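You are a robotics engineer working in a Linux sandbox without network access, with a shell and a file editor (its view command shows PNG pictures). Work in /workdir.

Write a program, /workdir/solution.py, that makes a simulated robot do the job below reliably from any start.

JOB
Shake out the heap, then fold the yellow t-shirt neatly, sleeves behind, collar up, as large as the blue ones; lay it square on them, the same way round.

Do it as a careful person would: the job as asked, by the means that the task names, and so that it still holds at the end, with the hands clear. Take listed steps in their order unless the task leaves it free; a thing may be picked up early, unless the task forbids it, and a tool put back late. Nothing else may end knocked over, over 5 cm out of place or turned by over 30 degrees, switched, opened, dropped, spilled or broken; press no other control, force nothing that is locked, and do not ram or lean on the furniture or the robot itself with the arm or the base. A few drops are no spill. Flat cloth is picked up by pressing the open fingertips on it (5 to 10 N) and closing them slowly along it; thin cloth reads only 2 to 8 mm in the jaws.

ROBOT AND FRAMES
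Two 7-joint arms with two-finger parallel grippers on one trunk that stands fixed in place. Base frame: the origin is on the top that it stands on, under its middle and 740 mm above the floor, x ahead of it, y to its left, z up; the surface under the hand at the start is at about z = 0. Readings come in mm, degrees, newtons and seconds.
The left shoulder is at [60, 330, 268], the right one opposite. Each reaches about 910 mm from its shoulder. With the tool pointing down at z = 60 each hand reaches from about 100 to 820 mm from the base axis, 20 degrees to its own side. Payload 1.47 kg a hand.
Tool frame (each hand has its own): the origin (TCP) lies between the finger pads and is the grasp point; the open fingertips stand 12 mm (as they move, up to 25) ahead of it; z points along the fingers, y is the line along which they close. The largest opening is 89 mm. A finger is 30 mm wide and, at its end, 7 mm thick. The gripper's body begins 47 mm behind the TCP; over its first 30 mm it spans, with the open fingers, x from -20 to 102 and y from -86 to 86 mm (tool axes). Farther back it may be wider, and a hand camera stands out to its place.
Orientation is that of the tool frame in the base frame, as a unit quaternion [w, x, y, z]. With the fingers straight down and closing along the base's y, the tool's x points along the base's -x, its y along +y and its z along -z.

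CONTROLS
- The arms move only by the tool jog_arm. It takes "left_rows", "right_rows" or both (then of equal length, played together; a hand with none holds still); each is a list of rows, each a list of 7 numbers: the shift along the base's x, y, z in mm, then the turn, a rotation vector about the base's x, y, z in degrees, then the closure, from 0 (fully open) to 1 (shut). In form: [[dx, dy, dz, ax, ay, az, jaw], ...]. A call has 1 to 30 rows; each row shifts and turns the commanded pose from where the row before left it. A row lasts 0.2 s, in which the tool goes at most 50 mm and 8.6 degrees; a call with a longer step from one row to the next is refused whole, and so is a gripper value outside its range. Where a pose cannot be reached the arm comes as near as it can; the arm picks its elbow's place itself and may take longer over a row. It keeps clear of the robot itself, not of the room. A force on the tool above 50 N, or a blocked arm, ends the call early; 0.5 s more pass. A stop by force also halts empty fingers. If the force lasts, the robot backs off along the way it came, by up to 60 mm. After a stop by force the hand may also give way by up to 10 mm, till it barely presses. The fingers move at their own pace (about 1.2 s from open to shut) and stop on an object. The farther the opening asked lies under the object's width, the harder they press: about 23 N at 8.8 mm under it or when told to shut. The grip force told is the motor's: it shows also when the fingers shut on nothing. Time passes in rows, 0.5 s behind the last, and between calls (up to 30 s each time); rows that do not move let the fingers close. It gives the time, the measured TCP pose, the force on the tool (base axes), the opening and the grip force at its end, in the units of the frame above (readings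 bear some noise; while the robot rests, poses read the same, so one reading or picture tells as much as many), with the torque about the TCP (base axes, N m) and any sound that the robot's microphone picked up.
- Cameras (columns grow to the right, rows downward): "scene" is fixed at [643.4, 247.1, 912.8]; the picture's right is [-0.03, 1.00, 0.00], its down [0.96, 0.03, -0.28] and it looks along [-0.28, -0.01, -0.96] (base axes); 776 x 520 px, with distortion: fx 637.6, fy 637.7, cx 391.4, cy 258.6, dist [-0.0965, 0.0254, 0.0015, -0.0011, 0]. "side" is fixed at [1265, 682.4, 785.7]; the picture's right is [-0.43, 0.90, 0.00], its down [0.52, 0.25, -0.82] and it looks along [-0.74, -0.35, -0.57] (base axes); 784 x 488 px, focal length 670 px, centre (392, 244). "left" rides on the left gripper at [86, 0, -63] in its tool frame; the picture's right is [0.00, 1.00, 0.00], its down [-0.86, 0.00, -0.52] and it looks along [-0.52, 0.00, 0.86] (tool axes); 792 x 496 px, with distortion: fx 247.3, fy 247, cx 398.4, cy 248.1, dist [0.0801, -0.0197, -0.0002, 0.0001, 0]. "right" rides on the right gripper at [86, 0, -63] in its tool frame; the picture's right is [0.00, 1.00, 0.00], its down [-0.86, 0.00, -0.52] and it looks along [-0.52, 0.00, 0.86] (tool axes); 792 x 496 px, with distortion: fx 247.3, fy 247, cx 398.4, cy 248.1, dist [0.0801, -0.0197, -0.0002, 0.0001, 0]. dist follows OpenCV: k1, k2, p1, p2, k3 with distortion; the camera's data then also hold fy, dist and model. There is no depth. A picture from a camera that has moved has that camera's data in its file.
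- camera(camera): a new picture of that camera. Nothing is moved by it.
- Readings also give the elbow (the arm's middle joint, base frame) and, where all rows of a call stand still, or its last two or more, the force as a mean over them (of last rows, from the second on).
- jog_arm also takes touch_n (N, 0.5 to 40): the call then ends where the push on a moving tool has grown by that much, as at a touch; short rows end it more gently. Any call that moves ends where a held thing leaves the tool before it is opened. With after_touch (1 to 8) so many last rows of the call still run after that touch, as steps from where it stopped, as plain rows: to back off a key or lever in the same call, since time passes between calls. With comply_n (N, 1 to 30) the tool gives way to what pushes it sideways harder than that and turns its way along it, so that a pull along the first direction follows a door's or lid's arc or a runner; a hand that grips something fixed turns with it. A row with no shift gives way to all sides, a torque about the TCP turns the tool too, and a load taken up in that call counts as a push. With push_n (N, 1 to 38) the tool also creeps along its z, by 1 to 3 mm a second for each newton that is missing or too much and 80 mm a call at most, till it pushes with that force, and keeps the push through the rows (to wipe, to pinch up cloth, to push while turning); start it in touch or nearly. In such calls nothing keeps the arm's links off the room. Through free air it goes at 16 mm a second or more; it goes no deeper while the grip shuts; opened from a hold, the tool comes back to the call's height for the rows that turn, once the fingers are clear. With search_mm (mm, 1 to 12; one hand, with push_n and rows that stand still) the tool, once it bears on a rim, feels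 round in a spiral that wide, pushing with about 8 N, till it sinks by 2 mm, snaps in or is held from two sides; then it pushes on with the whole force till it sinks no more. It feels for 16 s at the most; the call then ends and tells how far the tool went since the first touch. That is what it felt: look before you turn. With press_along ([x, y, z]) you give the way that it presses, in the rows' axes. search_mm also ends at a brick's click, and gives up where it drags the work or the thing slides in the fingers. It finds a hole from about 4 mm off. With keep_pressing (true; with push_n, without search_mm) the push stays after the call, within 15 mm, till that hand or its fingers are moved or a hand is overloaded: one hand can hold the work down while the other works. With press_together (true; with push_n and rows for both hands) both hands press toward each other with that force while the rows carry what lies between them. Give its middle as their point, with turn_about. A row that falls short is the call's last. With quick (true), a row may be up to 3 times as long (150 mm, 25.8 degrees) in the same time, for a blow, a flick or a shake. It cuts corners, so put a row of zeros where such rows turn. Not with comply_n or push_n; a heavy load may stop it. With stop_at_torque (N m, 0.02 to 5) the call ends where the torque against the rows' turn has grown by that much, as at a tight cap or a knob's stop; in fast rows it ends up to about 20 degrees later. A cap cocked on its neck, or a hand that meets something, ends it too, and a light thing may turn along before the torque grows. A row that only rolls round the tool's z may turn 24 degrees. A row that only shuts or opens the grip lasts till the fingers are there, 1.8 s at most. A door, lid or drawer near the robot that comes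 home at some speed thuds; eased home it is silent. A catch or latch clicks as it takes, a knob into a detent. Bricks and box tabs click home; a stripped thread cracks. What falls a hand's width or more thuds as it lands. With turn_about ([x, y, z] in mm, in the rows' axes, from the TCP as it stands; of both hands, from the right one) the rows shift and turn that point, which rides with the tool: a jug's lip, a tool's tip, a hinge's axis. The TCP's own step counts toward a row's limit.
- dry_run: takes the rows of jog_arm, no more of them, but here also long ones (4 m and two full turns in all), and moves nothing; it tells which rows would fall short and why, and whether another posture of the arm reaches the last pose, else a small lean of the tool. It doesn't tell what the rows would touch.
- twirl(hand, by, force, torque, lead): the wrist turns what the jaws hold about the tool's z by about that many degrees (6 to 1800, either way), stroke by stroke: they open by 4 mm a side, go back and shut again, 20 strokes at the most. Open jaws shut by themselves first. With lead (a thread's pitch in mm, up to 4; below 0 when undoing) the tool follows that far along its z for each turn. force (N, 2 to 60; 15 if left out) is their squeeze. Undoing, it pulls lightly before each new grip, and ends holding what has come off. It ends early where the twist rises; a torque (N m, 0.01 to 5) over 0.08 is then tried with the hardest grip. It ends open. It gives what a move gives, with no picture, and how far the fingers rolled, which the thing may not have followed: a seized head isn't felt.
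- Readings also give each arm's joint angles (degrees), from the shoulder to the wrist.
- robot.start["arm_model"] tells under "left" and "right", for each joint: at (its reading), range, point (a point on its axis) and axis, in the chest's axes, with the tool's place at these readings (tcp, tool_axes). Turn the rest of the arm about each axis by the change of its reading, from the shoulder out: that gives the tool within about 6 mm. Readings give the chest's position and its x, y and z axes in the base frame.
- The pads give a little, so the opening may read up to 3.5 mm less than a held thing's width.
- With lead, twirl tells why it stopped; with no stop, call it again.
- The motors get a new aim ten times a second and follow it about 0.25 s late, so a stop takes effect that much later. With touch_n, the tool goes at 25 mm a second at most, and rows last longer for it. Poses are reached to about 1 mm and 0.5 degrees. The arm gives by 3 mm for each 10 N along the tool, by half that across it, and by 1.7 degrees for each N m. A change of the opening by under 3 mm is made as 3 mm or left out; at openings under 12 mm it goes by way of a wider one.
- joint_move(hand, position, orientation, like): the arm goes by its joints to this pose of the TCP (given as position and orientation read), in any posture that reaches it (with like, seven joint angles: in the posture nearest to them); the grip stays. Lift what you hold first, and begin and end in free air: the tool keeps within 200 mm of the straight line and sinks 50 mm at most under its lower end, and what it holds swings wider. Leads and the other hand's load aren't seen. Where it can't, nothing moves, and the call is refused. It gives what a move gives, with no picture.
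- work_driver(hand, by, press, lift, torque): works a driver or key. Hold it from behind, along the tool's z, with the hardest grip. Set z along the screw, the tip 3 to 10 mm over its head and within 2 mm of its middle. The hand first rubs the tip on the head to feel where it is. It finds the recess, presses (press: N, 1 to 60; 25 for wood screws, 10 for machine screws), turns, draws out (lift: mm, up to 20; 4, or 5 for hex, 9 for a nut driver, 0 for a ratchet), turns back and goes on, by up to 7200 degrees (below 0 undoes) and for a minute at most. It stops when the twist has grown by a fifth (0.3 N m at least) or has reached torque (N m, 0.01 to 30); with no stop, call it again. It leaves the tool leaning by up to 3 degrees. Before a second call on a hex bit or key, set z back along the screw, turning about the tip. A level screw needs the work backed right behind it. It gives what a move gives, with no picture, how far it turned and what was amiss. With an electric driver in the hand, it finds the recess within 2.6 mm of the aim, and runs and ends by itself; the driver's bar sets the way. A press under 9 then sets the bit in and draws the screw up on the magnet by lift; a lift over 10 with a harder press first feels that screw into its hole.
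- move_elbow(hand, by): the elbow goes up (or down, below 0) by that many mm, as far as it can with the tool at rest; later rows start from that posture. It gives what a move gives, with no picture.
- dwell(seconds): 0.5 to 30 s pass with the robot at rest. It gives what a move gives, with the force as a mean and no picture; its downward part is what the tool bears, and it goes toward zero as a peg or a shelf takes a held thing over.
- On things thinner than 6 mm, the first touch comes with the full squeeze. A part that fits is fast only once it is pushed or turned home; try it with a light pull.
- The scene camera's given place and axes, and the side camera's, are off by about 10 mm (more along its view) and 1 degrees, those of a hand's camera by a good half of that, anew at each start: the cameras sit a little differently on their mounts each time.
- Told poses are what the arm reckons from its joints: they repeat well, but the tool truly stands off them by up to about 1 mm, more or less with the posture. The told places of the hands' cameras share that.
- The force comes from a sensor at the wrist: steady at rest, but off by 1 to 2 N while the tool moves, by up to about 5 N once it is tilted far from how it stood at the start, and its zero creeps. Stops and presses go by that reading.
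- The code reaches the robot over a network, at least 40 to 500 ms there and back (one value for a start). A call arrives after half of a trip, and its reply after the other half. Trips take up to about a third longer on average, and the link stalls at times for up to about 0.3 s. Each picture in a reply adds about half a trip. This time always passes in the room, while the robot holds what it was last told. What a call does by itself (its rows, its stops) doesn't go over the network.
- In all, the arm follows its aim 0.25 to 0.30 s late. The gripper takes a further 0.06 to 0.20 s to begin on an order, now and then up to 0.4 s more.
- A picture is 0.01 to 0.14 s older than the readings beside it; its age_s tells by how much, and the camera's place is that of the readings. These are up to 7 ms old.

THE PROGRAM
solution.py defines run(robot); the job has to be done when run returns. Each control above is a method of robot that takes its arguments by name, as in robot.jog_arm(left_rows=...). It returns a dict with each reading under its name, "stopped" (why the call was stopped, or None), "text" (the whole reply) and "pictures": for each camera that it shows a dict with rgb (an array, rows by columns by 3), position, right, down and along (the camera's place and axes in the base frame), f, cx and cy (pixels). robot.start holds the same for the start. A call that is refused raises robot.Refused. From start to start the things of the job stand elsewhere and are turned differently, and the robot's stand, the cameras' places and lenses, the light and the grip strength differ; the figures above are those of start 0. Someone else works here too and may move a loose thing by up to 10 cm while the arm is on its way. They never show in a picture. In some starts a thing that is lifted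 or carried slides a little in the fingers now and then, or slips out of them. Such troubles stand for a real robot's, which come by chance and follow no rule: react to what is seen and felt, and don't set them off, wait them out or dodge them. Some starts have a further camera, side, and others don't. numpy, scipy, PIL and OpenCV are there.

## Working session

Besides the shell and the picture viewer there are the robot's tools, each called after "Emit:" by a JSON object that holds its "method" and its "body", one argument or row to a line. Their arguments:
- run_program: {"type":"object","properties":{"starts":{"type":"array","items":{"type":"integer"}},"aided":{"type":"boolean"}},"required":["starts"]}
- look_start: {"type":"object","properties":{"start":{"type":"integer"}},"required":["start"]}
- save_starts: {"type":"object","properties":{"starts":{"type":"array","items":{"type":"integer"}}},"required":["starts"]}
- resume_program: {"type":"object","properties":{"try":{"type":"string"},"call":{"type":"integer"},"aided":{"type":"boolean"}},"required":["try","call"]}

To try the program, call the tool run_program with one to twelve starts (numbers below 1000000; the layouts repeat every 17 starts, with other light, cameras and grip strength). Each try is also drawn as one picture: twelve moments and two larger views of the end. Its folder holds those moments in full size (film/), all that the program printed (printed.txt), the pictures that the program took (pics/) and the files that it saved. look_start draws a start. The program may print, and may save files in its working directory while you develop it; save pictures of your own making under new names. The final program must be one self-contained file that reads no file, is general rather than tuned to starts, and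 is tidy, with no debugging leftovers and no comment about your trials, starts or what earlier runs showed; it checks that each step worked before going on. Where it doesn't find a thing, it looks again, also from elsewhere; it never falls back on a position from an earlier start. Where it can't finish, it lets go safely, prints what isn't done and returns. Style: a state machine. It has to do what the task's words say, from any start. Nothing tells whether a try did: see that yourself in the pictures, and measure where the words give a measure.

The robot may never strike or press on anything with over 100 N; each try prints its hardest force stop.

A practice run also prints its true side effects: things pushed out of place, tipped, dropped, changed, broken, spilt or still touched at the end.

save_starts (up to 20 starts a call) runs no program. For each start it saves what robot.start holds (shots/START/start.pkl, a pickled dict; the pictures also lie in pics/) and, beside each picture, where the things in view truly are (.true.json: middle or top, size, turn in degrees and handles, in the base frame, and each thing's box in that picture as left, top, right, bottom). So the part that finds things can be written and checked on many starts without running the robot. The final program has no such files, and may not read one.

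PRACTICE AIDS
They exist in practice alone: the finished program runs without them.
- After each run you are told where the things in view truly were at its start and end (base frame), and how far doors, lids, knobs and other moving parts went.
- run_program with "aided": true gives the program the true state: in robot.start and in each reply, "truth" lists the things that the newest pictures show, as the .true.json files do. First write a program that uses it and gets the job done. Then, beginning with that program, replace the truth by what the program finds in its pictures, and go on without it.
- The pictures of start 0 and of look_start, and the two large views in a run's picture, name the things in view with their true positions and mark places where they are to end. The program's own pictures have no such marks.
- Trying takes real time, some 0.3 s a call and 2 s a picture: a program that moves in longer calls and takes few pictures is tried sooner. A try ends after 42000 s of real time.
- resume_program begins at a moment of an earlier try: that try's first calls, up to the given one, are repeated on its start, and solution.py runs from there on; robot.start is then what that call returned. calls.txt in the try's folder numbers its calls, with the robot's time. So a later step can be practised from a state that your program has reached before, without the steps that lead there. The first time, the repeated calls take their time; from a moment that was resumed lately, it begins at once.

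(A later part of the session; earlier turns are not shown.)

```bash
cd /workdir; export OPENBLAS_NUM_THREADS=1; python - <<'EOF'
import sys; sys.path.insert(0,'dev')
from ed import edit
edit('src/e_moves.py',('''play(push_n=force, press_along=[0, 0, -1])
''','''play(push_n=force, press_along=[0, 0, -1])
        if min(self.body.now[hand + "_gripper_force"] for hand in grips) < SHUT:
            Rows(self.body, grips).rest(1).play()
'''),('''STEEPEST = 54.0 ''','''SHUT = 6.0                  # the grip force under which the fingers are still on their way
STEEPEST = 54.0 '''))
EOF
cat dev/build.py dev/views.py dev/mk.sh dev/f.sh; grep -n "gripper_force" dev/mock*.py
```

```text
"""python dev/build.py NET [hooks file] -> solution.py"""
import sys,glob,pickle,base64,textwrap,numpy as np
sys.path.insert(0,'/workdir/dev')
def weights(name):
    import net; P=list(pickle.load(open(f'/workdir/data/{name}.net','rb')).P); P[-1]=P[-1][:,:3]
    q=np.clip(np.round(np.arcsinh(np.concatenate([p.ravel() for p in P])*20)*24),-127,127).astype('i1'); s=base64.b85encode(q.tobytes(),pad=True).decode()
    open('/workdir/src/z_weights.py','w').write('\n\n# The weights of the network in landmarks(), a byte each.\nWEIGHTS = """\n'+'\n'.join(s[i:i+120] for i in range(0,len(s),120))+'\n"""\n')
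if __name__=='__main__':
    if sys.argv[1]!='-': weights(sys.argv[1])
    s=''.join(open(f).read() for f in sorted(glob.glob('/workdir/src/[a-z]_*.py')))
    for f in sys.argv[2:]: s+='\n\n'+open(f).read()
    open('/workdir/solution.py','w').write(s); print(len(s.splitlines()),'lines')
"""views of a logged run, with shifts and blinds"""
import sys; sys.path.insert(0,'/workdir/dev')
from lib import *
import os
def run_views(run,startno):
    d='/workdir/runs/'+run; files=sorted(glob.glob(d+'/pics/*.png'),key=lambda f:int(os.path.basename(f).split('_')[0]))
    first=[f for f in files if os.path.basename(f).startswith('000_')]; files=[f for f in files if f not in first]
    s=start(startno); arms=arms_of(s); shifts={h:camera_shift(View(s['pictures'][h]),s[h+'_width']) for h in HANDS}
    out=[]; k=0; now=s
    for n,(name,args,r) in enumerate(recs(d+'/log.pkl'),1):
        if 'left_position' in r: now=r
        if name!='camera': continue
        cam=args['camera']; f=files[k]; k+=1; assert cam in f,(f,cam)
        def load(f=f,cam=cam,now=now):
            v=loadview(f); v.position+=shifts.get(cam,np.zeros(3))@v.axes; v.name=os.path.basename(f)
            def pose(h):
                w,x,y,z=now[h+'_orientation']; fr=Rotation.from_quat([x,y,z,w]).as_matrix(); return now[h+'_position']+TIP*fr[:,2],fr
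            sp={h:arms[h].spheres(np.radians(now[h+'_joint angles'])[None])[0] for h in HANDS}
            v.blinds=np.concatenate([POLE_SPHERES]+[own_blinds(sp[h],*pose(h)) if h==cam else with_radii(sp[h],RADII+14) for h in HANDS]); return v
        out.append((n,cam,load,r.get('truth')))
    return out
def seen(run):
    out=[]
    for tag,origin,step,bits,shape,truth,n in recs(f'/workdir/runs/{run}/seen.pkl'):
        out.append((tag,Outline(Grid(origin,step),np.unpackbits(bits)[:shape[0]*shape[1]].reshape(shape)>0),truth,n))
    return out
#!/bin/bash
# quiet mock runs: logs in /tmp/mock_START.txt
export OPENBLAS_NUM_THREADS=1
for a in "$@"; do python /workdir/dev/mock.py $a > /tmp/mock_$a.txt 2>&1; done
#!/bin/bash
grep -a -v -E "^[0-9]+ (camera|joint_move|jog_arm)|^  (DRY|AIM|STRETCH|REHEARSE|GO_ON)|^[a-z]|^    TRUE" /workdir/runs/$1/printed.txt | sed -E 's/strain ([0-9.]+) cost [0-9]+/s\1/; s/ lean [0-9]+//g; s/TRUE open/T/; s/misfit/mf/; s/sticking out/out/' | cut -c1-${2:-200}
dev/mock0.py:18:            r.update({h+'_position':p[0].tolist(),h+'_orientation':[w,x,y,z],h+'_joint angles':np.degrees(s.q[h]).tolist(),h+'_width':max(s.w[h],4),h+'_force':[0,0,0],h+'_gripper_force':0})
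```

```bash
cd /workdir; export OPENBLAS_NUM_THREADS=1; cat > dev/mkinline.py <<'EOF'
"""python dev/mkinline.py CAP -> solution.py: the program with the logging of the dev hooks in the same file"""
import re,sys,subprocess
aid=open('/workdir/dev/aid.py').read(); hooks=open('/workdir/dev/hooks.py').read()
aid=aid[aid.index('class Logged'):]; aid=aid[:aid.index('def true_pile')]+aid[aid.index('def chart_picture'):]
hooks=hooks[hooks.index('R1=lambda'):hooks.index('def run(robot)')].replace('neck=lib.find_neckline','neck=find_neckline').replace('lib.find_neckline=spy_neck','find_neckline=spy_neck')
tail='''
class Capped(Watch):
    def __init__(s,robot):
        super().__init__(robot); face=s.eyes.face
        def fc(o,frame,e):
            r=face(o,frame,e); print('  FACE',r,'call',robot.n,'frame',frame.origin[:2],round(frame.angle,1)); return r
        s.eyes.face=fc
    def take(s,course,*a):
        if time.time()-s.t0>%s+(0 if s.folds is None else 3000): raise Unfinished('time cap')
        super().take(course,*a)
def run(robot):
    pickle.dump(dict(robot.start),open('start.pkl','wb'))
    try: Capped(Logged(robot)).run()
    except Exception: traceback.print_exc(file=sys.stdout)
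'''%sys.argv[1]
open('/tmp/inline.py','w').write('import pickle,sys,time,traceback\nnp.set_printoptions(precision=1,suppress=True,linewidth=160)\n'+aid+hooks+tail)
subprocess.run(['python','/workdir/dev/build.py','-','/tmp/inline.py'])
EOF
python - <<'EOF'
import sys; sys.path.insert(0,'dev')
from ed import edit
edit('dev/views.py',("s=start(startno);","s=pickle.load(open(d+'/start.pkl','rb')) if os.path.exists(d+'/start.pkl') else start(startno);"))
edit('dev/mock0.py',("h+'_gripper_force':0}","h+'_gripper_force':3}"))
EOF
python dev/mkinline.py 9000; python -m pyflakes solution.py 2>/dev/null | head; sed -n 1,200p dev/mock.py | tail -25; sed -n 1,30p src/a_geom.py
```

```text
2946 lines
        im=np.where((ok&(s.room.on_table(g)>0))[...,None],[130,120,100],[110,110,110]).astype('f4'); zp=np.full((H,W),-1.)
        for z in(2,14,26,38):
            q=hit(z); m=ok&(Box(s.pile.origin,s.pile.angle,s.pile.size-ROUNDING+3).outside(q)<0); zp[m]=z; im[m]=np.array([70,95,135])*(.8 if z<38 else 1)
        loc=s.pile.local(q)-[0,s.pile.size[1]/2-4]; im[m&(np.abs(norm(loc)-62)<2)]*=.8
        x=s.c.x[:,:3]; pr=eye[:2]+(x[:,:2]-eye[:2])*eye[2]/np.maximum(eye[2]-x[:,2:],20); o=pr.min(0)-10; size=min(int((pr.max(0)-o).max()/2)+10,700)
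        z,a,b,_=draw.geometry(s.c,s.c.x,o,2.,size,eye,0.); n=np.abs(b[...,2])/(norm(b[...,:3])+1e-6)
        lum=(.55+.45*n)*cv2.remap(BAND,np.stack([a[...,0]+280,a[...,1]+10+500*(a[...,3]>1.5)],-1).astype('f4'),None,cv2.INTER_LINEAR)
        m=((g[...,:2]-o)/2).astype('f4'); zc=cv2.remap(z,m,None,cv2.INTER_NEAREST,borderValue=-1); lum=cv2.remap(lum.astype('f4'),m,None,cv2.INTER_LINEAR); m=ok&(zc>0)&(zc>zp-3)
        im[m]=lum[m][:,None]*[150,122,32]; p['rgb']=np.clip(im+s.rng.normal(size=im.shape),0,255).astype('u1'); s.t+=.2
        return dict(stopped=None,text='',pictures={camera:p},truth=[])
def flat_start(m):
    import hooks
    fp=Job.find_pile
    def find_pile(s):
        r=fp(s); s.spread=None; s.folds={}; s.plan_ahead(); f=s.spots.home; f=Frame(f.origin+m.rng.normal(size=3)*10,f.angle+m.rng.normal()*3); c=m.c
        p=f.at(c.uv*[-1,1]); c.set(p+UP*(c.th*(1-.55*c.side)+m.room.ground(p))[:,None]); c.settle(); s.expected=f.at(pattern()); s.shaker.used=[(HOLDS['HH'],1e5)]; s.eyes.face=lambda *f:1; Job.find_pile=fp; return r
    Job.find_pile=find_pile
if __name__=='__main__':
    import hooks
    for a in sys.argv[1:]:
        i,seed=(list(map(int,a.split(':')))+[0])[:2]; d=f'/tmp/mock/{i}'; os.system(f'rm -rf {d}; mkdir -p {d}'); os.chdir(d); print('=== MOCK',a); t=time.time()
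        m=Mock(i,seed,slip=float(os.environ.get('SLIP',0))); hooks.QUIET=True
        if os.environ.get('FLAT'): flat_start(m)
        import b1; (b1 if os.environ.get('B1') else hooks).run(m); loc=m.pile.local(m.c.x[:,:3].astype(float))
        print('=== END',a,'extent',loc.min(0),loc.max(0),'sim %.0f s, real %.0f s'%(m.t,time.time()-t),flush=True)
import base64
import collections
import contextlib
import functools
import itertools
import re
from enum import Enum

import cv2
import numpy as np
from scipy import ndimage as ndi
from scipy.optimize import least_squares
from scipy.spatial.transform import Rotation

HANDS = ("left", "right")
UP = np.array([0.0, 0.0, 1.0])
CORNERS = np.array([(-1, -1), (1, -1), (1, 1), (-1, 1)])


class Trouble(Exception):
    """A step did not work; the state machine looks again and goes on from what it sees."""


class Slip(Trouble):
    """The cloth has left a hand."""


class NoWay(Trouble):
    """The arms cannot do a step where the shirt lies."""
```

```bash
cd /workdir; export OPENBLAS_NUM_THREADS=1; mkdir -p /tmp/smoke; cat > /tmp/smoke.py <<'EOF'
import sys,os; sys.path.insert(0,'/workdir/dev'); sys.path.insert(0,'/workdir')
import mock,solution
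os.chdir('/tmp/smoke'); solution.MOST_HANDLINGS=int(sys.argv[2]); solution.run(mock.Mock(int(sys.argv[1]),0,slip=0))
EOF
(FLAT=1 B1=1 ELL=10 MOST=5 timeout 280 dev/mk.sh 9 &) ; ELL=10 timeout 280 python /tmp/smoke.py 1 2 2>&1 | grep -v "camera\|joint_move" | cut -c1-170 | tail -32; grep -v "^[0-9]" /tmp/mock_9.txt | cut -c1-150 | tail -14
```

```text
  DRY 
  AIM left [-10.5  13.5] 1s
21 jog_arm 4  | think 0.3 real 0/65 t 28.5(+1.5)  l[431, 465, 36] w46.0 f0 r[197, 20, 239] w88.8 f0
22 jog_arm 4 push | think 0.0 real 1/65 t 29.8(+1.3)  l[448, 469, 37] w3.5 f0 r[197, 20, 239] w88.8 f0
23 jog_arm 1  | think 0.0 real 0/66 t 30.5(+0.7)  l[448, 469, 37] w3.5 f0 r[197, 20, 239] w88.8 f0
  PINCH l w3.5 z13 1s
24 jog_arm 5  | think 0.0 real 1/67 t 32.0(+1.5)  l[493, 453, 186] w3.5 f0 r[197, 20, 239] w88.8 f0
25 jog_arm 8  | think 0.0 real 1/68 t 34.1(+2.1)  l[823, 458, 549] w3.5 f0 r[197, 20, 239] w88.8 f0
26 jog_arm 22  | think 0.0 real 2/70 t 39.0(+4.9)  l[318, 225, 37] w3.5 f0 r[197, 20, 239] w88.8 f0
27 jog_arm 9  | think 0.0 real 1/71 t 41.3(+2.3)  l[298, 212, 141] w89.0 f0 r[197, 20, 239] w88.8 f0
seeing how the yellow shirt lies
  SEE 2 area 55088 open 0 flat 0 face 0 [] None TRUE open 0.18 top 129.0 cross 8 clock 59
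shaking the shirt out
  HOLD HS sure 0.50  spot [276, 428] 348 side -1 keep 0 lift 1 strain 0.2 cost 2 l[675, 419, 7]>[358, 646, 11] lean 6 r[321, 210, 6]>[262, 196, 21] lean 6 5s
  DRY 
  AIM left [13.5  0. ] 1s
  AIM right [-1.5  4.5] 1s
43 jog_arm 5  | think 0.5 real 0/87 t 68.1(+1.9)  l[682, 422, 33] w46.0 f0 r[317, 204, 33] w46.0 f0
44 jog_arm 4 push | think 0.0 real 1/87 t 69.4(+1.3)  l[664, 423, 31] w3.5 f0 r[314, 222, 33] w3.5 f0
45 jog_arm 1  | think 0.0 real 0/87 t 70.1(+0.7)  l[664, 423, 31] w3.5 f0 r[314, 222, 33] w3.5 f0
  PINCH l w3.5 z7 r w3.5 z8 1s
46 jog_arm 4  | think 0.0 real 1/88 t 71.4(+1.3)  l[676, 437, 143] w3.5 f0 r[350, 209, 145] w3.5 f0
47 jog_arm 7  | think 0.1 real 1/89 t 73.3(+1.9)  l[775, 514, 418] w3.5 f0 r[690, 125, 420] w3.5 f0
48 jog_arm 6  | think 0.1 real 1/90 t 75.3(+2.0) touch l[782, 548, 418] w3.5 f0 r[682, 91, 420] w3.5 f0
  STRETCH span 461 1s
49 jog_arm 19  | think 0.1 real 2/92 t 79.6(+4.3)  l[353, 638, 35] w3.5 f0 r[263, 208, 46] w3.5 f0
50 jog_arm 7  | think 0.0 real 1/93 t 81.5(+1.9)  l[334, 658, 139] w89.0 f0 r[238, 195, 152] w89.0 f0
seeing how the yellow shirt lies
  SEE 3 area 84812 open 0 flat 0 face 0 [] None TRUE open 0.18 top 129.0 cross 8 clock 81
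shaking the shirt out
  HOLD AH sure 0.71  spot [276, 428] 348 side -1 keep 0 lift 1 strain 0.1 cost 3 l[366, 624, 7]>[357, 641, 11] lean 6 r[533, 306, 12]>[263, 201, 16] lean 23 5s
Not done: the yellow shirt does not lie folded on the pile. Stopped while shaking the shirt out: the shirt has been handled 2 times.
folding a side in
  TAKE 10 keys strain 0.0 cost 2 l[645, -261, 11]>[605, -155, 16] lean 32 r[372, -459, 6]>[270, -192, 30] lean 11
  AIM left [ -4.5 -12. ] 1s
  AIM right [-1.5  4.5] 1s
  PINCH l w3.5 z3 r w3.5 z3 1s
checking the folded sides
  FOLDS {1: 103, -1: 87} FOLD_HALF [603, -110] 199.8 
    profile 1 101 102 102 102 104 102 104 105 103 104 105 103 105 103 103 106 104 103
    profile -1 91 91 88 88 88 87 89 88 87 88 87 87 87 85 87 87 85 86
folding the shirt in half
  TAKE 10 keys strain 1.1 cost 12 l[155, -179, 8]>[583, -36, 27] lean 7 r[200, -332, 14]>[640, -172, 31] lean 31
  AIM left [  9.  -16.5] 1s
  AIM right [9. 9.] 1s
  PINCH l w3.5 z3 r w3.5 z3 1s
```

Emit:
{"method": "run_program", "body": {
  "starts": [1000,1001,1002,1003,1004,1005],
  "aided": false
}}

```text
start 1000: the program ran to its end; ended at 350 s after 163 calls; force stops 0; side effects: child tee is still touched; picture: runs/034_start1000/film.png
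truly, at the start (base frame, mm): yellow t-shirt middle [164.0, 51.0, 35.0], its own corners (two of the hem, then the upper outer ends) [[198.0, 123.0, 2.0], [187.0, 42.0, 1.0], [65.0, 71.0, 1.0], [254.0, 80.0, 3.0]], the middle of its top edge [82.0, -17.0, 2.0], 18% lying open
truly, at the end (base frame, mm): yellow t-shirt middle [618.0, 7.0, 185.0], its own corners (two of the hem, then the upper outer ends) [[689.0, -77.0, 406.0], [506.0, 154.0, 429.0], [539.0, 179.0, 22.0], [675.0, -113.0, 44.0]], the middle of its top edge [642.0, -10.0, -30.0], 10% lying open
k 0.0 real 24/4810 t 336.8(+2.3)  l[518, -142, 135] w88.8 f0 r[275, -289, 137] w88.8 f0 dq 0
  DRY every row is in reach
146 camera left  | think 0.0 real 2/4815 t 336.8(+0.0) 
  AIM left [3.  1.5] 0s
147 camera right  | think 0.4 real 6/4821 t 336.8(+0.0) 
  AIM right [6.  4.5] 0s
148 jog_arm 4  | think 0.3 real 22/4843 t 339.4(+2.6)  l[520, -140, 30] w35.6 f1 r[277, -286, 33] w35.6 f1
149 jog_arm 4 push | think 0.0 real 36/4879 t 341.4(+2.0)  l[507, -137, 27] w3.2 f5 r[277, -271, 29] w4.4 f4
  PINCH l w3.2 z2 r w4.4 z4 0s
150 jog_arm 5  | think 0.0 real 51/4930 t 343.8(+2.4)  l[506, -98, 143] w3.2 f1 r[323, -265, 149] w4.4 f0
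151 jog_arm 11  | think 1.2 real 93/5023 t 348.6(+4.8)  l[517, 139, 431] w3.2 f1 r[660, -67, 417] w4.4 f2
152 jog_arm 5  | think 0.1 real 34/5058 t 350.4(+1.8) stopped in row 4 (left hand): the force on the tool changed by as much as was asked; the commanded pose now lies on the row's line, as far along as the tool got l[506, 154, 432] w3.2 f3 r[671, -81, 416] w4.4 f1
  GO_ON key 5 strain 118.2 (planned 3.9) dq {'l': [0, 2, 1, -2, 0, -1, 2], 'r': [1, 0, 1, 1, 0, 2, 1]} {'l': [15, -22, 3, 118, 9, 53, 137], 'r': [28, 8, 7, 106, -102, 52, -5]}
Traceback (most recent call last):
  File "solution.py", line 2945, in run
    try: Capped(Logged(robot)).run()
         ~~~~~~~~~~~~~~~~~~~~~~~~~^^
  File "solution.py", line 2478, in run
    state = self.step(state)
  File "solution.py", line 2486, in step
    return getattr(self, state.name.lower())()
           ~~~~~~~~~~~~~~~~~~~~~~~~~~~~~~~~~^^
  File "solution.py", line 2918, in shake_out
    try: return super().shake_out()
                ~~~~~~~~~~~~~~~~~^^
  File "solution.py", line 2579, in shake_out
    self.handler.stretch(course, 5)
    ~~~~~~~~~~~~~~~~~~~~^^^^^^^^^^^
  File "solution.py", line 2859, in g
    try: r=f(s,*a,**k)
           ~^^^^^^^^^^
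  File "solution.py", line 1510, in stretch
    self.check_course(course, key)
    ~~~~~~~~~~~~~~~~~^^^^^^^^^^^^^
  File "solution.py", line 1458, in check_course
    if not course.go_on(key, {hand: self.body.posture(hand) for hand in course.hands}):
           ~~~~~~~~~~~~^^^^^^^^^^^^^^^^^^^^^^^^^^^^^^^^^^^^^^^^^^^^^^^^^^^^^^^^^^^^^^^
  File "solution.py", line 2880, in spy_go_on
    if c.strain>10: pickle.dump(c,open('course%d.pkl'%(time.time()%1e5),'wb'))
                    ~~~~~~~~~~~^^^^^^^^^^^^^^^^^^^^^^^^^^^^^^^^^^^^^^^^^^^^^^^
_pickle.PicklingError: Can't pickle <class '<run_path>.Course'>: import of module '<run_path>' failed

start 1001: the program ran to its end; ended at 514 s after 221 calls; force stops 0; side effects: child tee is still touched; picture: runs/034_start1001/film.png
truly, at the start (base frame, mm): yellow t-shirt middle [197.0, -35.0, 35.0], its own corners (two of the hem, then the upper outer ends) [[239.0, -104.0, 2.0], [177.0, -51.0, 1.0], [267.0, 36.0, 1.0], [172.0, -127.0, 3.0]], the middle of its top edge [185.0, 70.0, 2.0], 18% lying open; floor fan vanes middle [616.0, 639.0, 250.0], turned to 0.0 degrees (shut 0.0, open 180.0)
truly, at the end (base frame, mm): yellow t-shirt middle [144.0, -62.0, 21.0], its own corners (two of the hem, then the upper outer ends) [[172.0, -81.0, 2.0], [216.0, 18.0, 6.0], [60.0, -51.0, 11.0], [95.0, -146.0, 1.0]], the middle of its top edge [-15.0, -62.0, 2.0], 32% lying open; comb set box middle [-81.0, 216.0, 713.0], turned 45.0 degrees
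truly, parts that move: floor fan vanes turns from 0 (shut) to 180 (open) degrees: 0 at the start, 0 to 0 on the way, 0 at the end
457] w88.8 f0 dq 3
191 joint_move left  | think 0.0 real 46/8380 t 472.7(+2.9)  l[267, -120, 420] w88.8 f1 r[90, -85, 457] w88.8 f0 dq 3
192 camera right  | think 0.0 real 6/8386 t 472.7(+0.0) 
193 camera left  | think 0.0 real 10/8396 t 472.7(+0.0) 
194 camera scene  | think 0.1 real 15/8411 t 472.7(+0.0) 
  SEE 11 area 59632 open 0 flat 0 face 0 [] None  clock 8348
shaking the shirt out
  HOLD one sure 0.11  spot [346, 29] 204 side 1 keep 0 lift 1 strain 0.0 cost 1 r[332, 27, 7]>[314, 15, 9] lean 6 2s
195 joint_move left  | think 4.2 real 160/8575 t 481.1(+8.4)  l[160, 214, 153] w88.8 f0 r[90, -85, 457] w88.8 f0 dq 2
196 joint_move left  | think 0.0 real 36/8611 t 483.7(+2.6)  l[262, 442, 243] w88.8 f0 r[90, -85, 457] w88.8 f0 dq 2
197 joint_move right  | think 0.0 real 31/8643 t 485.9(+2.2)  l[263, 442, 244] w88.8 f0 r[334, 30, 135] w88.8 f1 dq 2
  DRY every row is in reach
198 camera right  | think 0.0 real 7/8656 t 485.9(+0.0) 
  AIM right [-13.5   1.5] 0s
199 jog_arm 4  | think 0.7 real 48/8704 t 489.7(+3.8)  l[263, 441, 243] w88.8 f0 r[333, 30, 36] w45.6 f1
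200 jog_arm 4 push | think 0.0 real 44/8748 t 491.9(+2.2)  l[263, 441, 244] w88.8 f0 r[318, 20, 31] w5.2 f4
  PINCH r w5.2 z6 0s
201 jog_arm 5  | think 0.0 real 59/8807 t 493.7(+1.8)  l[263, 441, 243] w88.8 f0 r[317, 18, 185] w4.8 f1
202 jog_arm 10  | think 0.1 real 78/8885 t 496.6(+2.9)  l[263, 442, 243] w88.8 f0 r[-217, -232, 561] w4.8 f2
203 jog_arm 20  | think 0.0 real 106/8991 t 501.5(+4.9)  l[263, 441, 243] w88.8 f0 r[320, 19, 34] w4.8 f3
204 jog_arm 6  | think 0.0 real 46/9038 t 504.4(+2.9)  l[263, 441, 243] w88.8 f0 r[345, 28, 138] w88.4 f1
seeing how the yellow shirt lies
205 joint_move right  | think 0.5 real 31/9069 t 506.9(+2.5)  l[263, 441, 243] w88.8 f0 r[96, -131, 494] w88.4 f0 dq 5
206 joint_move left  | think 0.0 real 42/9112 t 509.1(+2.2)  l[264, 72, 159] w88.8 f0 r[97, -131, 493] w88.4 f0 dq 3
207 joint_move left  | think 0.0 real 47/9159 t 512.0(+2.9)  l[256, -77, 491] w88.8 f1 r[97, -131, 493] w88.4 f0 dq 6
208 camera right  | think 0.0 real 6/9165 t 512.0(+0.0) 
209 camera left  | think 0.1 real 8/9173 t 512.0(+0.0) 
210 camera scene  | think 0.0 real 7/9180 t 512.0(+0.0) 
  SEE 12 area 59564 open 0 flat 0 face 0 [] None  clock 9117
shaking the shirt out
  HOLD one sure 0.15  spot [346, 29] 204 side 1 keep 0 lift 1 strain 0.0 cost 1 r[332, 33, 7]>[314, 15, 9] lean 6 2s
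Not done: the yellow shirt does not lie folded on the pile. Stopped while shaking the shirt out: time cap.

start 1002: the program ran to its end; ended at 1029 s after 381 calls; force stops 0; side effects: none; picture: runs/034_start1002/film.png
truly, at the start (base frame, mm): yellow t-shirt middle [178.0, -157.0, 35.0], its own corners (two of the hem, then the upper outer ends) [[129.0, -220.0, 2.0], [157.0, -144.0, 1.0], [270.0, -198.0, 1.0], [84.0, -166.0, 3.0]], the middle of its top edge [273.0, -109.0, 2.0], 18% lying open; floor fan vanes middle [780.0, -616.0, 250.0], turned to 0.0 degrees (shut 0.0, open 180.0)
truly, at the end (base frame, mm): yellow t-shirt middle [-313.0, 279.0, 59.0], its own corners (two of the hem, then the upper outer ends) [[-324.0, 367.0, 57.0], [-203.0, 345.0, 42.0], [-314.0, 303.0, 67.0], [-334.0, 272.0, 53.0]], the middle of its top edge [-263.0, 344.0, 43.0], 26% lying open; folded blue t-shirt middle [-295.0, 261.0, 31.0], turned -30.0 degrees; folded blue t-shirt middle [-302.0, 267.0, 10.0], turned -33.0 degrees
truly, parts that move: floor fan vanes turns from 0 (shut) to 180 (open) degrees: 0 at the start, 0 to 0 on the way, 0 at the end
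 joint_move left  | think 0.0 real 3/9274 t 984.4(+1.9)  l[138, 149, 209] w88.8 f0 r[344, 195, 137] w88.8 f1 dq 2
347 joint_move left  | think 0.0 real 4/9278 t 986.8(+2.4)  l[184, 148, 139] w88.8 f0 r[344, 195, 137] w88.8 f1 dq 3
  DRY every row is in reach
348 camera left  | think 0.0 real 2/9283 t 986.8(+0.0) 
  AIM left [0. 0.] 0s
349 camera right  | think 0.4 real 3/9286 t 986.8(+0.0) 
  AIM right [-3.   4.5] 0s
350 jog_arm 5  | think 0.5 real 26/9313 t 992.7(+5.9)  l[190, 147, 40] w55.5 f0 r[343, 197, 37] w55.5 f1
351 jog_arm 4 push | think 0.0 real 81/9395 t 995.9(+3.2)  l[210, 139, 34] w10.5 f5 r[332, 181, 32] w8.1 f10
  PINCH l w10.5 z13 r w8.1 z8 0s
352 jog_arm 30  | think 0.0 real 384/9779 t 1003.8(+7.9)  l[-357, 268, 290] w9.6 f0 r[-237, 193, 298] w7.2 f1
353 jog_arm 3  | think 0.0 real 187/9966 t 1006.3(+2.5)  l[-412, 183, 268] w9.6 f1 r[-293, 111, 271] w7.2 f0
354 jog_arm 11  | think 0.0 real 132/10098 t 1009.6(+3.3)  l[-305, 351, 86] w9.3 f1 r[-190, 284, 89] w7.2 f1
355 jog_arm 7  | think 0.0 real 45/10144 t 1012.9(+3.3)  l[-318, 394, 191] w88.8 f1 r[-150, 295, 192] w88.8 f1
checking the folded shirt
356 joint_move right  | think 1.0 real 4/10148 t 1015.6(+2.7)  l[-318, 394, 191] w88.8 f1 r[-146, 300, 384] w88.8 f1 dq 0
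357 joint_move right  | think 0.0 real 2/10151 t 1017.3(+1.7)  l[-318, 394, 191] w88.8 f0 r[-69, 236, 409] w88.8 f1 dq 13
358 joint_move right  | think 0.2 real 3/10154 t 1019.3(+2.0)  l[-318, 394, 191] w88.8 f0 r[241, 57, 212] w88.8 f1 dq 6
359 joint_move left  | think 0.0 real 5/10159 t 1023.3(+4.0)  l[-170, 86, 141] w88.8 f1 r[239, 58, 212] w88.8 f1 dq 0
360 joint_move left  | think 0.0 real 4/10164 t 1026.3(+3.0)  l[-287, 204, 297] w88.8 f0 r[239, 58, 212] w88.8 f1 dq 4
361 camera left  | think 0.0 real 2/10166 t 1026.3(+0.0) 
362 camera right  | think 0.1 real 2/10168 t 1026.3(+0.0) 
363 camera scene  | think 0.0 real 2/10170 t 1026.3(+0.0) 
  NECK top 100 contrast 0.045
  TROUBLE 'the folded shirt is not neat: size'
  NECK top 100 contrast 0.045
  PACKET at [-22.3  13.7] turn -8.4 size [222.  216.2] want [215.9 244.7] misfit 40 {'size': 1.3, 'sticking out': 0.5, 'corners': 0.6, 'creases': 0.0, 'collar': 0.67} own [-305.8  284.5] 50.4 pile [-293.8  261.3] 58.9 clock 10101
shaking the shirt out
  HOLD one sure 0.06  spot [617, -22] 192 side 1 keep 0 lift 1 strain 3.0 cost 12 l[-303, 166, 53]>[582, -29, 8] lean 21 7s
Not done: the yellow shirt does not lie folded on the pile. Stopped while shaking the shirt out: time cap.

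start 1003: the program ran to its end; ended at 509 s after 258 calls; force stops 0; side effects: none; picture: runs/034_start1003/film.png
truly, at the start (base frame, mm): yellow t-shirt middle [609.0, 422.0, 35.0], its own corners (two of the hem, then the upper outer ends) [[633.0, 345.0, 2.0], [585.0, 412.0, 1.0], [694.0, 474.0, 1.0], [562.0, 339.0, 3.0]], the middle of its top edge [623.0, 527.0, 2.0], 18% lying open; folded blue t-shirt middle [308.0, 45.0, 31.0], turned 34.0 degrees; folded blue t-shirt middle [311.0, 45.0, 10.0], turned 32.0 degrees
truly, at the end (base frame, mm): yellow t-shirt middle [315.0, 43.0, 55.0], its own corners (two of the hem, then the upper outer ends) [[225.0, 124.0, 52.0], [277.0, 149.0, 55.0], [374.0, 47.0, 52.0], [357.0, 78.0, 65.0]], the middle of its top edge [238.0, 131.0, 50.0], 26% lying open; folded blue t-shirt middle [308.0, 45.0, 31.0], turned 34.0 degrees; folded blue t-shirt middle [311.0, 45.0, 10.0], turned 32.0 degrees
 471.6(+3.5)  l[255, 168, 156] w88.9 f1 r[346, 8, 291] w88.9 f0 dq 0
229 joint_move left  | think 0.0 real 7/5489 t 474.2(+2.6)  l[384, 484, 269] w88.9 f1 r[346, 7, 291] w88.9 f0 dq 1
230 camera left  | think 0.0 real 2/5491 t 474.2(+0.0) 
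231 camera right  | think 0.0 real 2/5493 t 474.2(+0.0) 
232 camera scene  | think 0.0 real 2/5495 t 474.2(+0.0) 
  NECK top 108 contrast 0.042
  NECK top 108 contrast 0.042
  PACKET at [340.8 320.5] turn 26.1 size [200.3 232.8] want [213.4 242.2] misfit 375 {'size': 0.59, 'sticking out': 0.42, 'corners': 0.35, 'creases': 0.0, 'collar': 0.73} own [412.4 501. ] 149.5 pile [304.2  45.9] 123.4 clock 5427
bringing the folded shirt onto the pile
  TAKE 12 keys strain 0.4 cost 2 l[378, 608, 9]>[317, 141, 66] lean 19 r[293, 478, 14]>[203, 74, 63] lean 34
233 joint_move left  | think 4.0 real 15/5514 t 481.6(+7.4)  l[375, 617, 135] w88.9 f1 r[346, 7, 291] w88.9 f0 dq 1
234 joint_move right  | think 0.0 real 6/5520 t 484.4(+2.8)  l[375, 617, 135] w88.9 f1 r[286, 465, 139] w88.9 f0 dq 1
  DRY every row is in reach
235 camera left  | think 0.0 real 1/5522 t 484.4(+0.0) 
  AIM left [ 0.  -1.5] 0s
236 camera right  | think 0.4 real 2/5525 t 484.4(+0.0) 
  AIM right [-6.  3.] 0s
237 jog_arm 4  | think 0.4 real 12/5537 t 487.4(+3.0)  l[381, 615, 39] w56.5 f0 r[280, 468, 40] w55.4 f0
238 jog_arm 4 push | think 0.0 real 78/5615 t 489.9(+2.5)  l[390, 593, 32] w8.3 f9 r[302, 466, 34] w7.6 f5
  PINCH l w8.3 z9 r w7.6 z13 0s
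239 jog_arm 18  | think 0.0 real 183/5797 t 495.2(+5.3)  l[446, -26, 274] w7.6 f1 r[319, -108, 279] w7.2 f1
240 jog_arm 8  | think 0.0 real 90/5887 t 498.3(+3.1)  l[327, 148, 87] w7.6 f0 r[196, 73, 87] w7.2 f0
241 jog_arm 6  | think 0.0 real 50/5937 t 501.5(+3.2)  l[332, 194, 190] w88.9 f0 r[149, 82, 191] w88.6 f0
checking the folded shirt
242 joint_move left  | think 0.1 real 7/5944 t 504.0(+2.5)  l[332, 201, 198] w88.9 f1 r[149, 82, 191] w88.6 f0 dq 0
243 joint_move right  | think 0.0 real 9/5953 t 507.9(+3.9)  l[332, 201, 198] w88.9 f1 r[346, 8, 291] w88.6 f0 dq 3
244 camera right  | think 0.0 real 2/5954 t 507.9(+0.0) 
245 camera left  | think 0.0 real 2/5956 t 507.9(+0.0) 
246 camera scene  | think 0.0 real 2/5958 t 507.9(+0.0) 
  NECK top 109 contrast 0.059
  NECK top 109 contrast 0.059
  PACKET at [-0.   7.3] turn 3.5 size [205.3 233.2] want [213.4 242.2] misfit 9 {'size': 0.41, 'sticking out': 0.17, 'corners': 0.46, 'creases': 0.31, 'collar': 0.51} own [300.2  52. ] 126.9 pile [304.2  45.9] 123.4 clock 5890
done

start 1004: the program ran to its end; ended at 728 s after 360 calls; force stops 0; side effects: none; picture: runs/034_start1004/film.png
truly, at the start (base frame, mm): yellow t-shirt middle [520.0, 458.0, 35.0], its own corners (two of the hem, then the upper outer ends) [[588.0, 416.0, 2.0], [509.0, 435.0, 1.0], [551.0, 553.0, 1.0], [539.0, 365.0, 3.0]], the middle of its top edge [462.0, 547.0, 2.0], 18% lying open; folded blue t-shirt middle [287.0, 59.0, 31.0], turned 74.0 degrees; folded blue t-shirt middle [288.0, 55.0, 10.0], turned 71.0 degrees; comb set box middle [343.0, 640.0, 713.0], turned 45.0 degrees
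truly, at the end (base frame, mm): yellow t-shirt middle [459.0, 368.0, 6.0], its own corners (two of the hem, then the upper outer ends) [[302.0, 611.0, 13.0], [588.0, 585.0, 2.0], [613.0, 306.0, 8.0], [254.0, 275.0, 15.0]], the middle of its top edge [491.0, 162.0, 2.0], 85% lying open; folded blue t-shirt middle [287.0, 59.0, 31.0], turned 74.0 degrees; folded blue t-shirt middle [288.0, 55.0, 10.0], turned 71.0 degrees
38/8747 t 699.9(+1.6)  l[603, 527, 142] w4.5 f1 r[600, 206, 142] w4.5 f0
324 jog_arm 5  | think 0.2 real 89/8837 t 702.7(+2.8)  l[762, 478, 417] w4.5 f1 r[704, 167, 420] w4.5 f1
325 jog_arm 10  | think 0.1 real 66/8903 t 705.0(+2.3) stopped in row 5 (right hand): the force on the tool changed by as much as was asked; the commanded pose now lies on the row's line, as far along as the tool got l[769, 508, 417] w4.5 f3 r[697, 138, 419] w4.5 f2
  STRETCH span 368 0s
326 jog_arm 17  | think 0.1 real 92/8995 t 709.2(+4.2)  l[342, 597, 34] w4.5 f0 r[272, 257, 49] w4.5 f1
327 jog_arm 7  | think 0.0 real 30/9026 t 711.3(+2.1)  l[324, 618, 140] w88.5 f0 r[245, 244, 152] w88.8 f1
seeing how the yellow shirt lies
328 joint_move left  | think 0.4 real 5/9031 t 713.8(+2.5)  l[304, 512, 288] w88.5 f1 r[246, 244, 153] w88.8 f0 dq 2
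329 joint_move right  | think 0.0 real 4/9034 t 715.4(+1.6)  l[305, 512, 288] w88.5 f1 r[401, 308, 407] w88.8 f1 dq 3
330 camera right  | think 0.0 real 2/9036 t 715.4(+0.0) 
331 camera left  | think 0.1 real 2/9038 t 715.4(+0.0) 
332 camera scene  | think 0.1 real 2/9039 t 715.4(+0.0) 
333 joint_move left  | think 1.8 real 8/9049 t 720.0(+4.6)  l[379, 449, 177] w88.5 f1 r[402, 308, 406] w88.8 f1 dq 5
334 joint_move left  | think 0.0 real 3/9052 t 721.4(+1.4)  l[501, 289, 205] w88.5 f1 r[402, 308, 406] w88.8 f0 dq 4
335 joint_move right  | think 0.0 real 3/9055 t 722.8(+1.4)  l[501, 288, 205] w88.5 f1 r[444, 68, 404] w88.8 f1 dq 0
336 joint_move right  | think 0.0 real 3/9059 t 724.5(+1.7)  l[502, 288, 205] w88.5 f1 r[470, 119, 216] w88.8 f1 dq 2
337 camera right  | think 0.0 real 1/9060 t 724.5(+0.0) 
338 camera left  | think 0.1 real 1/9062 t 724.5(+0.0) 
339 camera scene  | think 0.1 real 2/9063 t 724.5(+0.0) 
  NECK top 466 contrast 0.017
  FACE 1 call 339 frame [445.  623.7] 272.8
340 joint_move right  | think 0.3 real 4/9068 t 727.5(+3.0)  l[501, 288, 205] w88.5 f1 r[346, 11, 299] w88.8 f1 dq 4
341 camera right  | think 0.0 real 1/9069 t 727.5(+0.0) 
342 camera left  | think 0.1 real 2/9071 t 727.5(+0.0) 
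343 camera scene  | think 0.0 real 2/9073 t 727.5(+0.0) 
  SEE 19 area 156108 open 1 flat 0 face 1 [1.6 0.5 1.  0.7 1.4] ([445, 624], 273)  clock 9004
shaking the shirt out
  HOLD AA sure 0.98  spot [296, 496] 336 side -1 keep 0 lift 1 strain 0.6 cost 7 l[352, 203, 11]>[389, 619, 8] lean 20 r[618, 226, 13]>[267, 345, 11] lean 28 6s
Not done: the yellow shirt does not lie folded on the pile. Stopped while shaking the shirt out: time cap.

start 1005: the program ran to its end; ended at 496 s after 239 calls; force stops 0; side effects: child tee is still touched; picture: runs/034_start1005/film.png
truly, at the start (base frame, mm): yellow t-shirt middle [259.0, -173.0, 35.0], its own corners (two of the hem, then the upper outer ends) [[189.0, -212.0, 2.0], [245.0, -152.0, 1.0], [328.0, -246.0, 1.0], [169.0, -144.0, 3.0]], the middle of its top edge [365.0, -165.0, 2.0], 18% lying open
truly, at the end (base frame, mm): yellow t-shirt middle [217.0, -325.0, 220.0], its own corners (two of the hem, then the upper outer ends) [[105.0, -182.0, 416.0], [61.0, -126.0, 95.0], [310.0, -335.0, 2.0], [331.0, -503.0, 401.0]], the middle of its top edge [320.0, -452.0, 148.0], 13% lying open
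truly, parts that move: floor fan vanes turns from 0 (shut) to 180 (open) degrees: 0 at the start, 0 to 0 on the way, 0 at the end
h
221 camera left  | think 0.0 real 1/5723 t 483.4(+0.0) 
  AIM left [-4.5  1.5] 0s
222 camera right  | think 0.4 real 2/5725 t 483.4(+0.0) 
  AIM right [-3.   1.5] 0s
223 jog_arm 4  | think 0.4 real 10/5736 t 485.8(+2.4)  l[191, -23, 34] w45.9 f1 r[421, -329, 36] w46.4 f0
224 jog_arm 4 push | think 0.0 real 39/5775 t 487.7(+1.9)  l[208, -30, 28] w18.9 f1 r[430, -314, 30] w2.7 f0
225 jog_arm 1  | think 0.0 real 21/5796 t 488.5(+0.8)  l[207, -30, 28] w4.9 f1 r[430, -314, 30] w2.7 f0
  PINCH l w4.9 z3 r w2.7 z7 0s
226 jog_arm 5  | think 0.0 real 49/5845 t 490.8(+2.3)  l[217, -46, 134] w3.5 f1 r[424, -335, 136] w2.7 f0
227 jog_arm 7  | think 0.1 real 59/5904 t 493.7(+2.9)  l[107, -178, 421] w3.5 f1 r[316, -492, 422] w2.7 f0
228 jog_arm 8  | think 0.0 real 38/5942 t 495.7(+2.0) stopped in row 4 (right hand): the force on the tool changed by as much as was asked; the commanded pose now lies on the row's line, as far along as the tool got l[94, -158, 420] w3.5 f4 r[331, -512, 421] w2.7 f3
  GO_ON key 5 strain 1929.5 (planned 3.0) dq {'l': [-6, 8, 3, -4, -1, -5, -1], 'r': [1, -9, 1, 11, -1, -2, 1]} {'l': [31, -46, 49, 133, 33, 30, 5], 'r': [-46, -5, -4, 92, 22, 122, 22]}
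Traceback (most recent call last):
  File "solution.py", line 2945, in run
    try: Capped(Logged(robot)).run()
         ~~~~~~~~~~~~~~~~~~~~~~~~~^^
  File "solution.py", line 2478, in run
    state = self.step(state)
  File "solution.py", line 2486, in step
    return getattr(self, state.name.lower())()
           ~~~~~~~~~~~~~~~~~~~~~~~~~~~~~~~~~^^
  File "solution.py", line 2918, in shake_out
    try: return super().shake_out()
                ~~~~~~~~~~~~~~~~~^^
  File "solution.py", line 2579, in shake_out
    self.handler.stretch(course, 5)
    ~~~~~~~~~~~~~~~~~~~~^^^^^^^^^^^
  File "solution.py", line 2859, in g
    try: r=f(s,*a,**k)
           ~^^^^^^^^^^
  File "solution.py", line 1510, in stretch
    self.check_course(course, key)
    ~~~~~~~~~~~~~~~~~^^^^^^^^^^^^^
  File "solution.py", line 1458, in check_course
    if not course.go_on(key, {hand: self.body.posture(hand) for hand in course.hands}):
           ~~~~~~~~~~~~^^^^^^^^^^^^^^^^^^^^^^^^^^^^^^^^^^^^^^^^^^^^^^^^^^^^^^^^^^^^^^^
  File "solution.py", line 2880, in spy_go_on
    if c.strain>10: pickle.dump(c,open('course%d.pkl'%(time.time()%1e5),'wb'))
                    ~~~~~~~~~~~^^^^^^^^^^^^^^^^^^^^^^^^^^^^^^^^^^^^^^^^^^^^^^^
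_pickle.PicklingError: Can't pickle <class '<run_path>.Course'>: import of module '<run_path>' failed
```

```bash
cd /workdir; for s in 1000 1001; do echo "=== $s"; dev/f.sh 034_start$s 190 | grep -v "NECK\|^  File\|^    [a-z~]"; done
```

```text
=== 1000
  PILE [ 498.7 -318.9    0. ] 210.7 [215.  243.1] 
  SEE 1 area 35252 open 0 flat 0 face 0 [] None  clock 100
  HOLD one sure 0.08  spot [638, -144] 168 side 1 keep 0 lift 1 s0.1 l[252, 104, 11]>[603, -137, 9] 3s
  PINCH l w8.8 z12 0s
REFUSED joint_move it found no way there; nothing moved
REFUSED joint_move it found no way there; nothing moved
REFUSED joint_move it found no way there; nothing moved
REFUSED joint_move it found no way there; nothing moved
REFUSED joint_move it found no way there; nothing moved
  TROUBLE Trouble('the right hand did not get where it was sent')
  SEE 2 area 63472 open 0 flat 0 face 0 [] None  clock 1158
  HOLD one sure 0.51  spot [638, -187] 156 side 1 keep 0 lift 1 s0.1 l[341, -24, 9]>[606, -173, 9] 2s
  PINCH l w5.2 z6 0s
  SEE 3 area 57544 open 0 flat 0 face 0 [] None  clock 1747
  HOLD AS sure 0.30  spot [172, -276] 60 side -1 keep 0 lift 1 s1.6 l[289, -2, 10]>[25, -151, 9] r[637, -153, 10]>[354, -341, 34] 5s
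  PINCH l w4.0 z5 r w4.0 z7 0s
  SEE 4 area 89184 open 0 flat 0 face 0 [] None  clock 2586
  HOLD AS sure 0.66  spot [152, -300] 48 side -1 keep 0 lift 1 s1.4 l[93, -98, 12]>[34, -147, 10] r[455, -189, 8]>[317, -401, 11] 6s
  PINCH l w4.0 z8 r w4.4 z3 0s
  SEE 5 area 147668 open 0 flat 0 face 0 [ 4.8 -0.   0.5  0.1  2.2] ([422, -14], 221)  clock 3096
  HOLD HH sure 0.98  spot [406, -213] 120 side -1 keep 0 lift 1 s0.2 l[299, 86, 9]>[252, -261, 9] r[509, -141, 7]>[525, -104, 11] 5s
  PINCH l w4.8 z5 r w4.8 z3 0s
  FACE -1 call 137 frame [ 390.  -225.1] 121.4
  SEE 6 area 160148 open 1 flat 0 face -1 [0.5 0.5 1.2 0.5 1.1] ([390, -225], 121)  clock 4421
  HOLD HH sure 1.00  spot [152, -300] 36 side -1 keep -1 lift 0.87 s2.5 l[515, -143, 4]>[88, -152, 8] r[265, -287, 7]>[273, -407, 10] 11s
  PINCH l w3.2 z2 r w4.4 z4 0s
Traceback (most recent call last):
_pickle.PicklingError: Can't pickle <class '<run_path>.Course'>: import of module '<run_path>' failed
=== 1001
  PILE [-236.6 -415.3    0. ] 131.2 [213.8 242.8] 
  SEE 1 area 35284 open 0 flat 0 face 0 [] None  clock 125
  HOLD one sure 0.04  spot [325, 93] 216 side 1 keep 0 lift 1 s0.1 r[266, 35, 7]>[297, 72, 10] 2s
  PINCH r w3.6 z10 0s
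  SEE 2 area 59380 open 0 flat 0 face 0 [] None  clock 1144
  HOLD one sure 0.23  spot [325, 93] 216 side 1 keep 0 lift 1 s0.0 r[306, 63, 7]>[297, 72, 9] 3s
  PINCH r w3.2 z5 0s
  SEE 3 area 58440 open 0 flat 0 face 0 [] None  clock 1707
  HOLD one sure 0.26  spot [368, 8] 204 side 1 keep 0 lift 1 s0.0 r[306, 67, 7]>[336, -6, 9] 2s
  PINCH r w4.0 z6 0s
  SEE 4 area 59004 open 0 flat 0 face 0 [] None  clock 2472
  HOLD one sure 0.31  spot [346, 29] 204 side 1 keep 0 lift 1 s0.0 r[343, 7, 7]>[314, 15, 9] 2s
  PINCH r w4.4 z5 0s
  SEE 5 area 55884 open 0 flat 0 face 0 [] None  clock 3159
  HOLD one sure 0.15  spot [346, 29] 204 side 1 keep 0 lift 1 s0.0 r[308, 39, 7]>[314, 15, 9] 2s
  PINCH r w5.6 z5 0s
  SEE 6 area 57936 open 0 flat 0 face 0 [] None  clock 4607
  HOLD one sure 0.13  spot [346, 29] 204 side 1 keep 0 lift 1 s0.0 r[328, 27, 7]>[314, 15, 9] 2s
  PINCH r w5.2 z5 0s
  SEE 7 area 58908 open 0 flat 0 face 0 [] None  clock 5342
  HOLD one sure 0.10  spot [346, 29] 204 side 1 keep 0 lift 1 s0.0 r[345, 16, 7]>[314, 15, 10] 3s
  PINCH r w4.4 z5 0s
  SEE 8 area 61404 open 0 flat 0 face 0 [] None  clock 6097
  HOLD one sure 0.12  spot [346, 29] 204 side 1 keep 0 lift 1 s0.0 r[325, 39, 7]>[314, 15, 9] 2s
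  PINCH r w4.8 z6 0s
  SEE 9 area 62680 open 0 flat 0 face 0 [] None  clock 6780
  HOLD one sure 0.11  spot [346, 29] 204 side 1 keep 0 lift 1 s0.0 r[324, 32, 7]>[314, 15, 9] 2s
  PINCH r w4.8 z5 0s
  SEE 10 area 58432 open 0 flat 0 face 0 [] None  clock 7629
  HOLD one sure 0.20  spot [346, 29] 204 side 1 keep 0 lift 1 s0.0 r[330, 25, 7]>[314, 15, 9] 2s
  PINCH r w5.2 z6 0s
  SEE 11 area 59632 open 0 flat 0 face 0 [] None  clock 8348
  HOLD one sure 0.11  spot [346, 29] 204 side 1 keep 0 lift 1 s0.0 r[332, 27, 7]>[314, 15, 9] 2s
  PINCH r w5.2 z6 0s
  SEE 12 area 59564 open 0 flat 0 face 0 [] None  clock 9117
  HOLD one sure 0.15  spot [346, 29] 204 side 1 keep 0 lift 1 s0.0 r[332, 33, 7]>[314, 15, 9] 2s
Not done: the yellow shirt does not lie folded on the pile. Stopped while shaking the shirt out: time cap.
```

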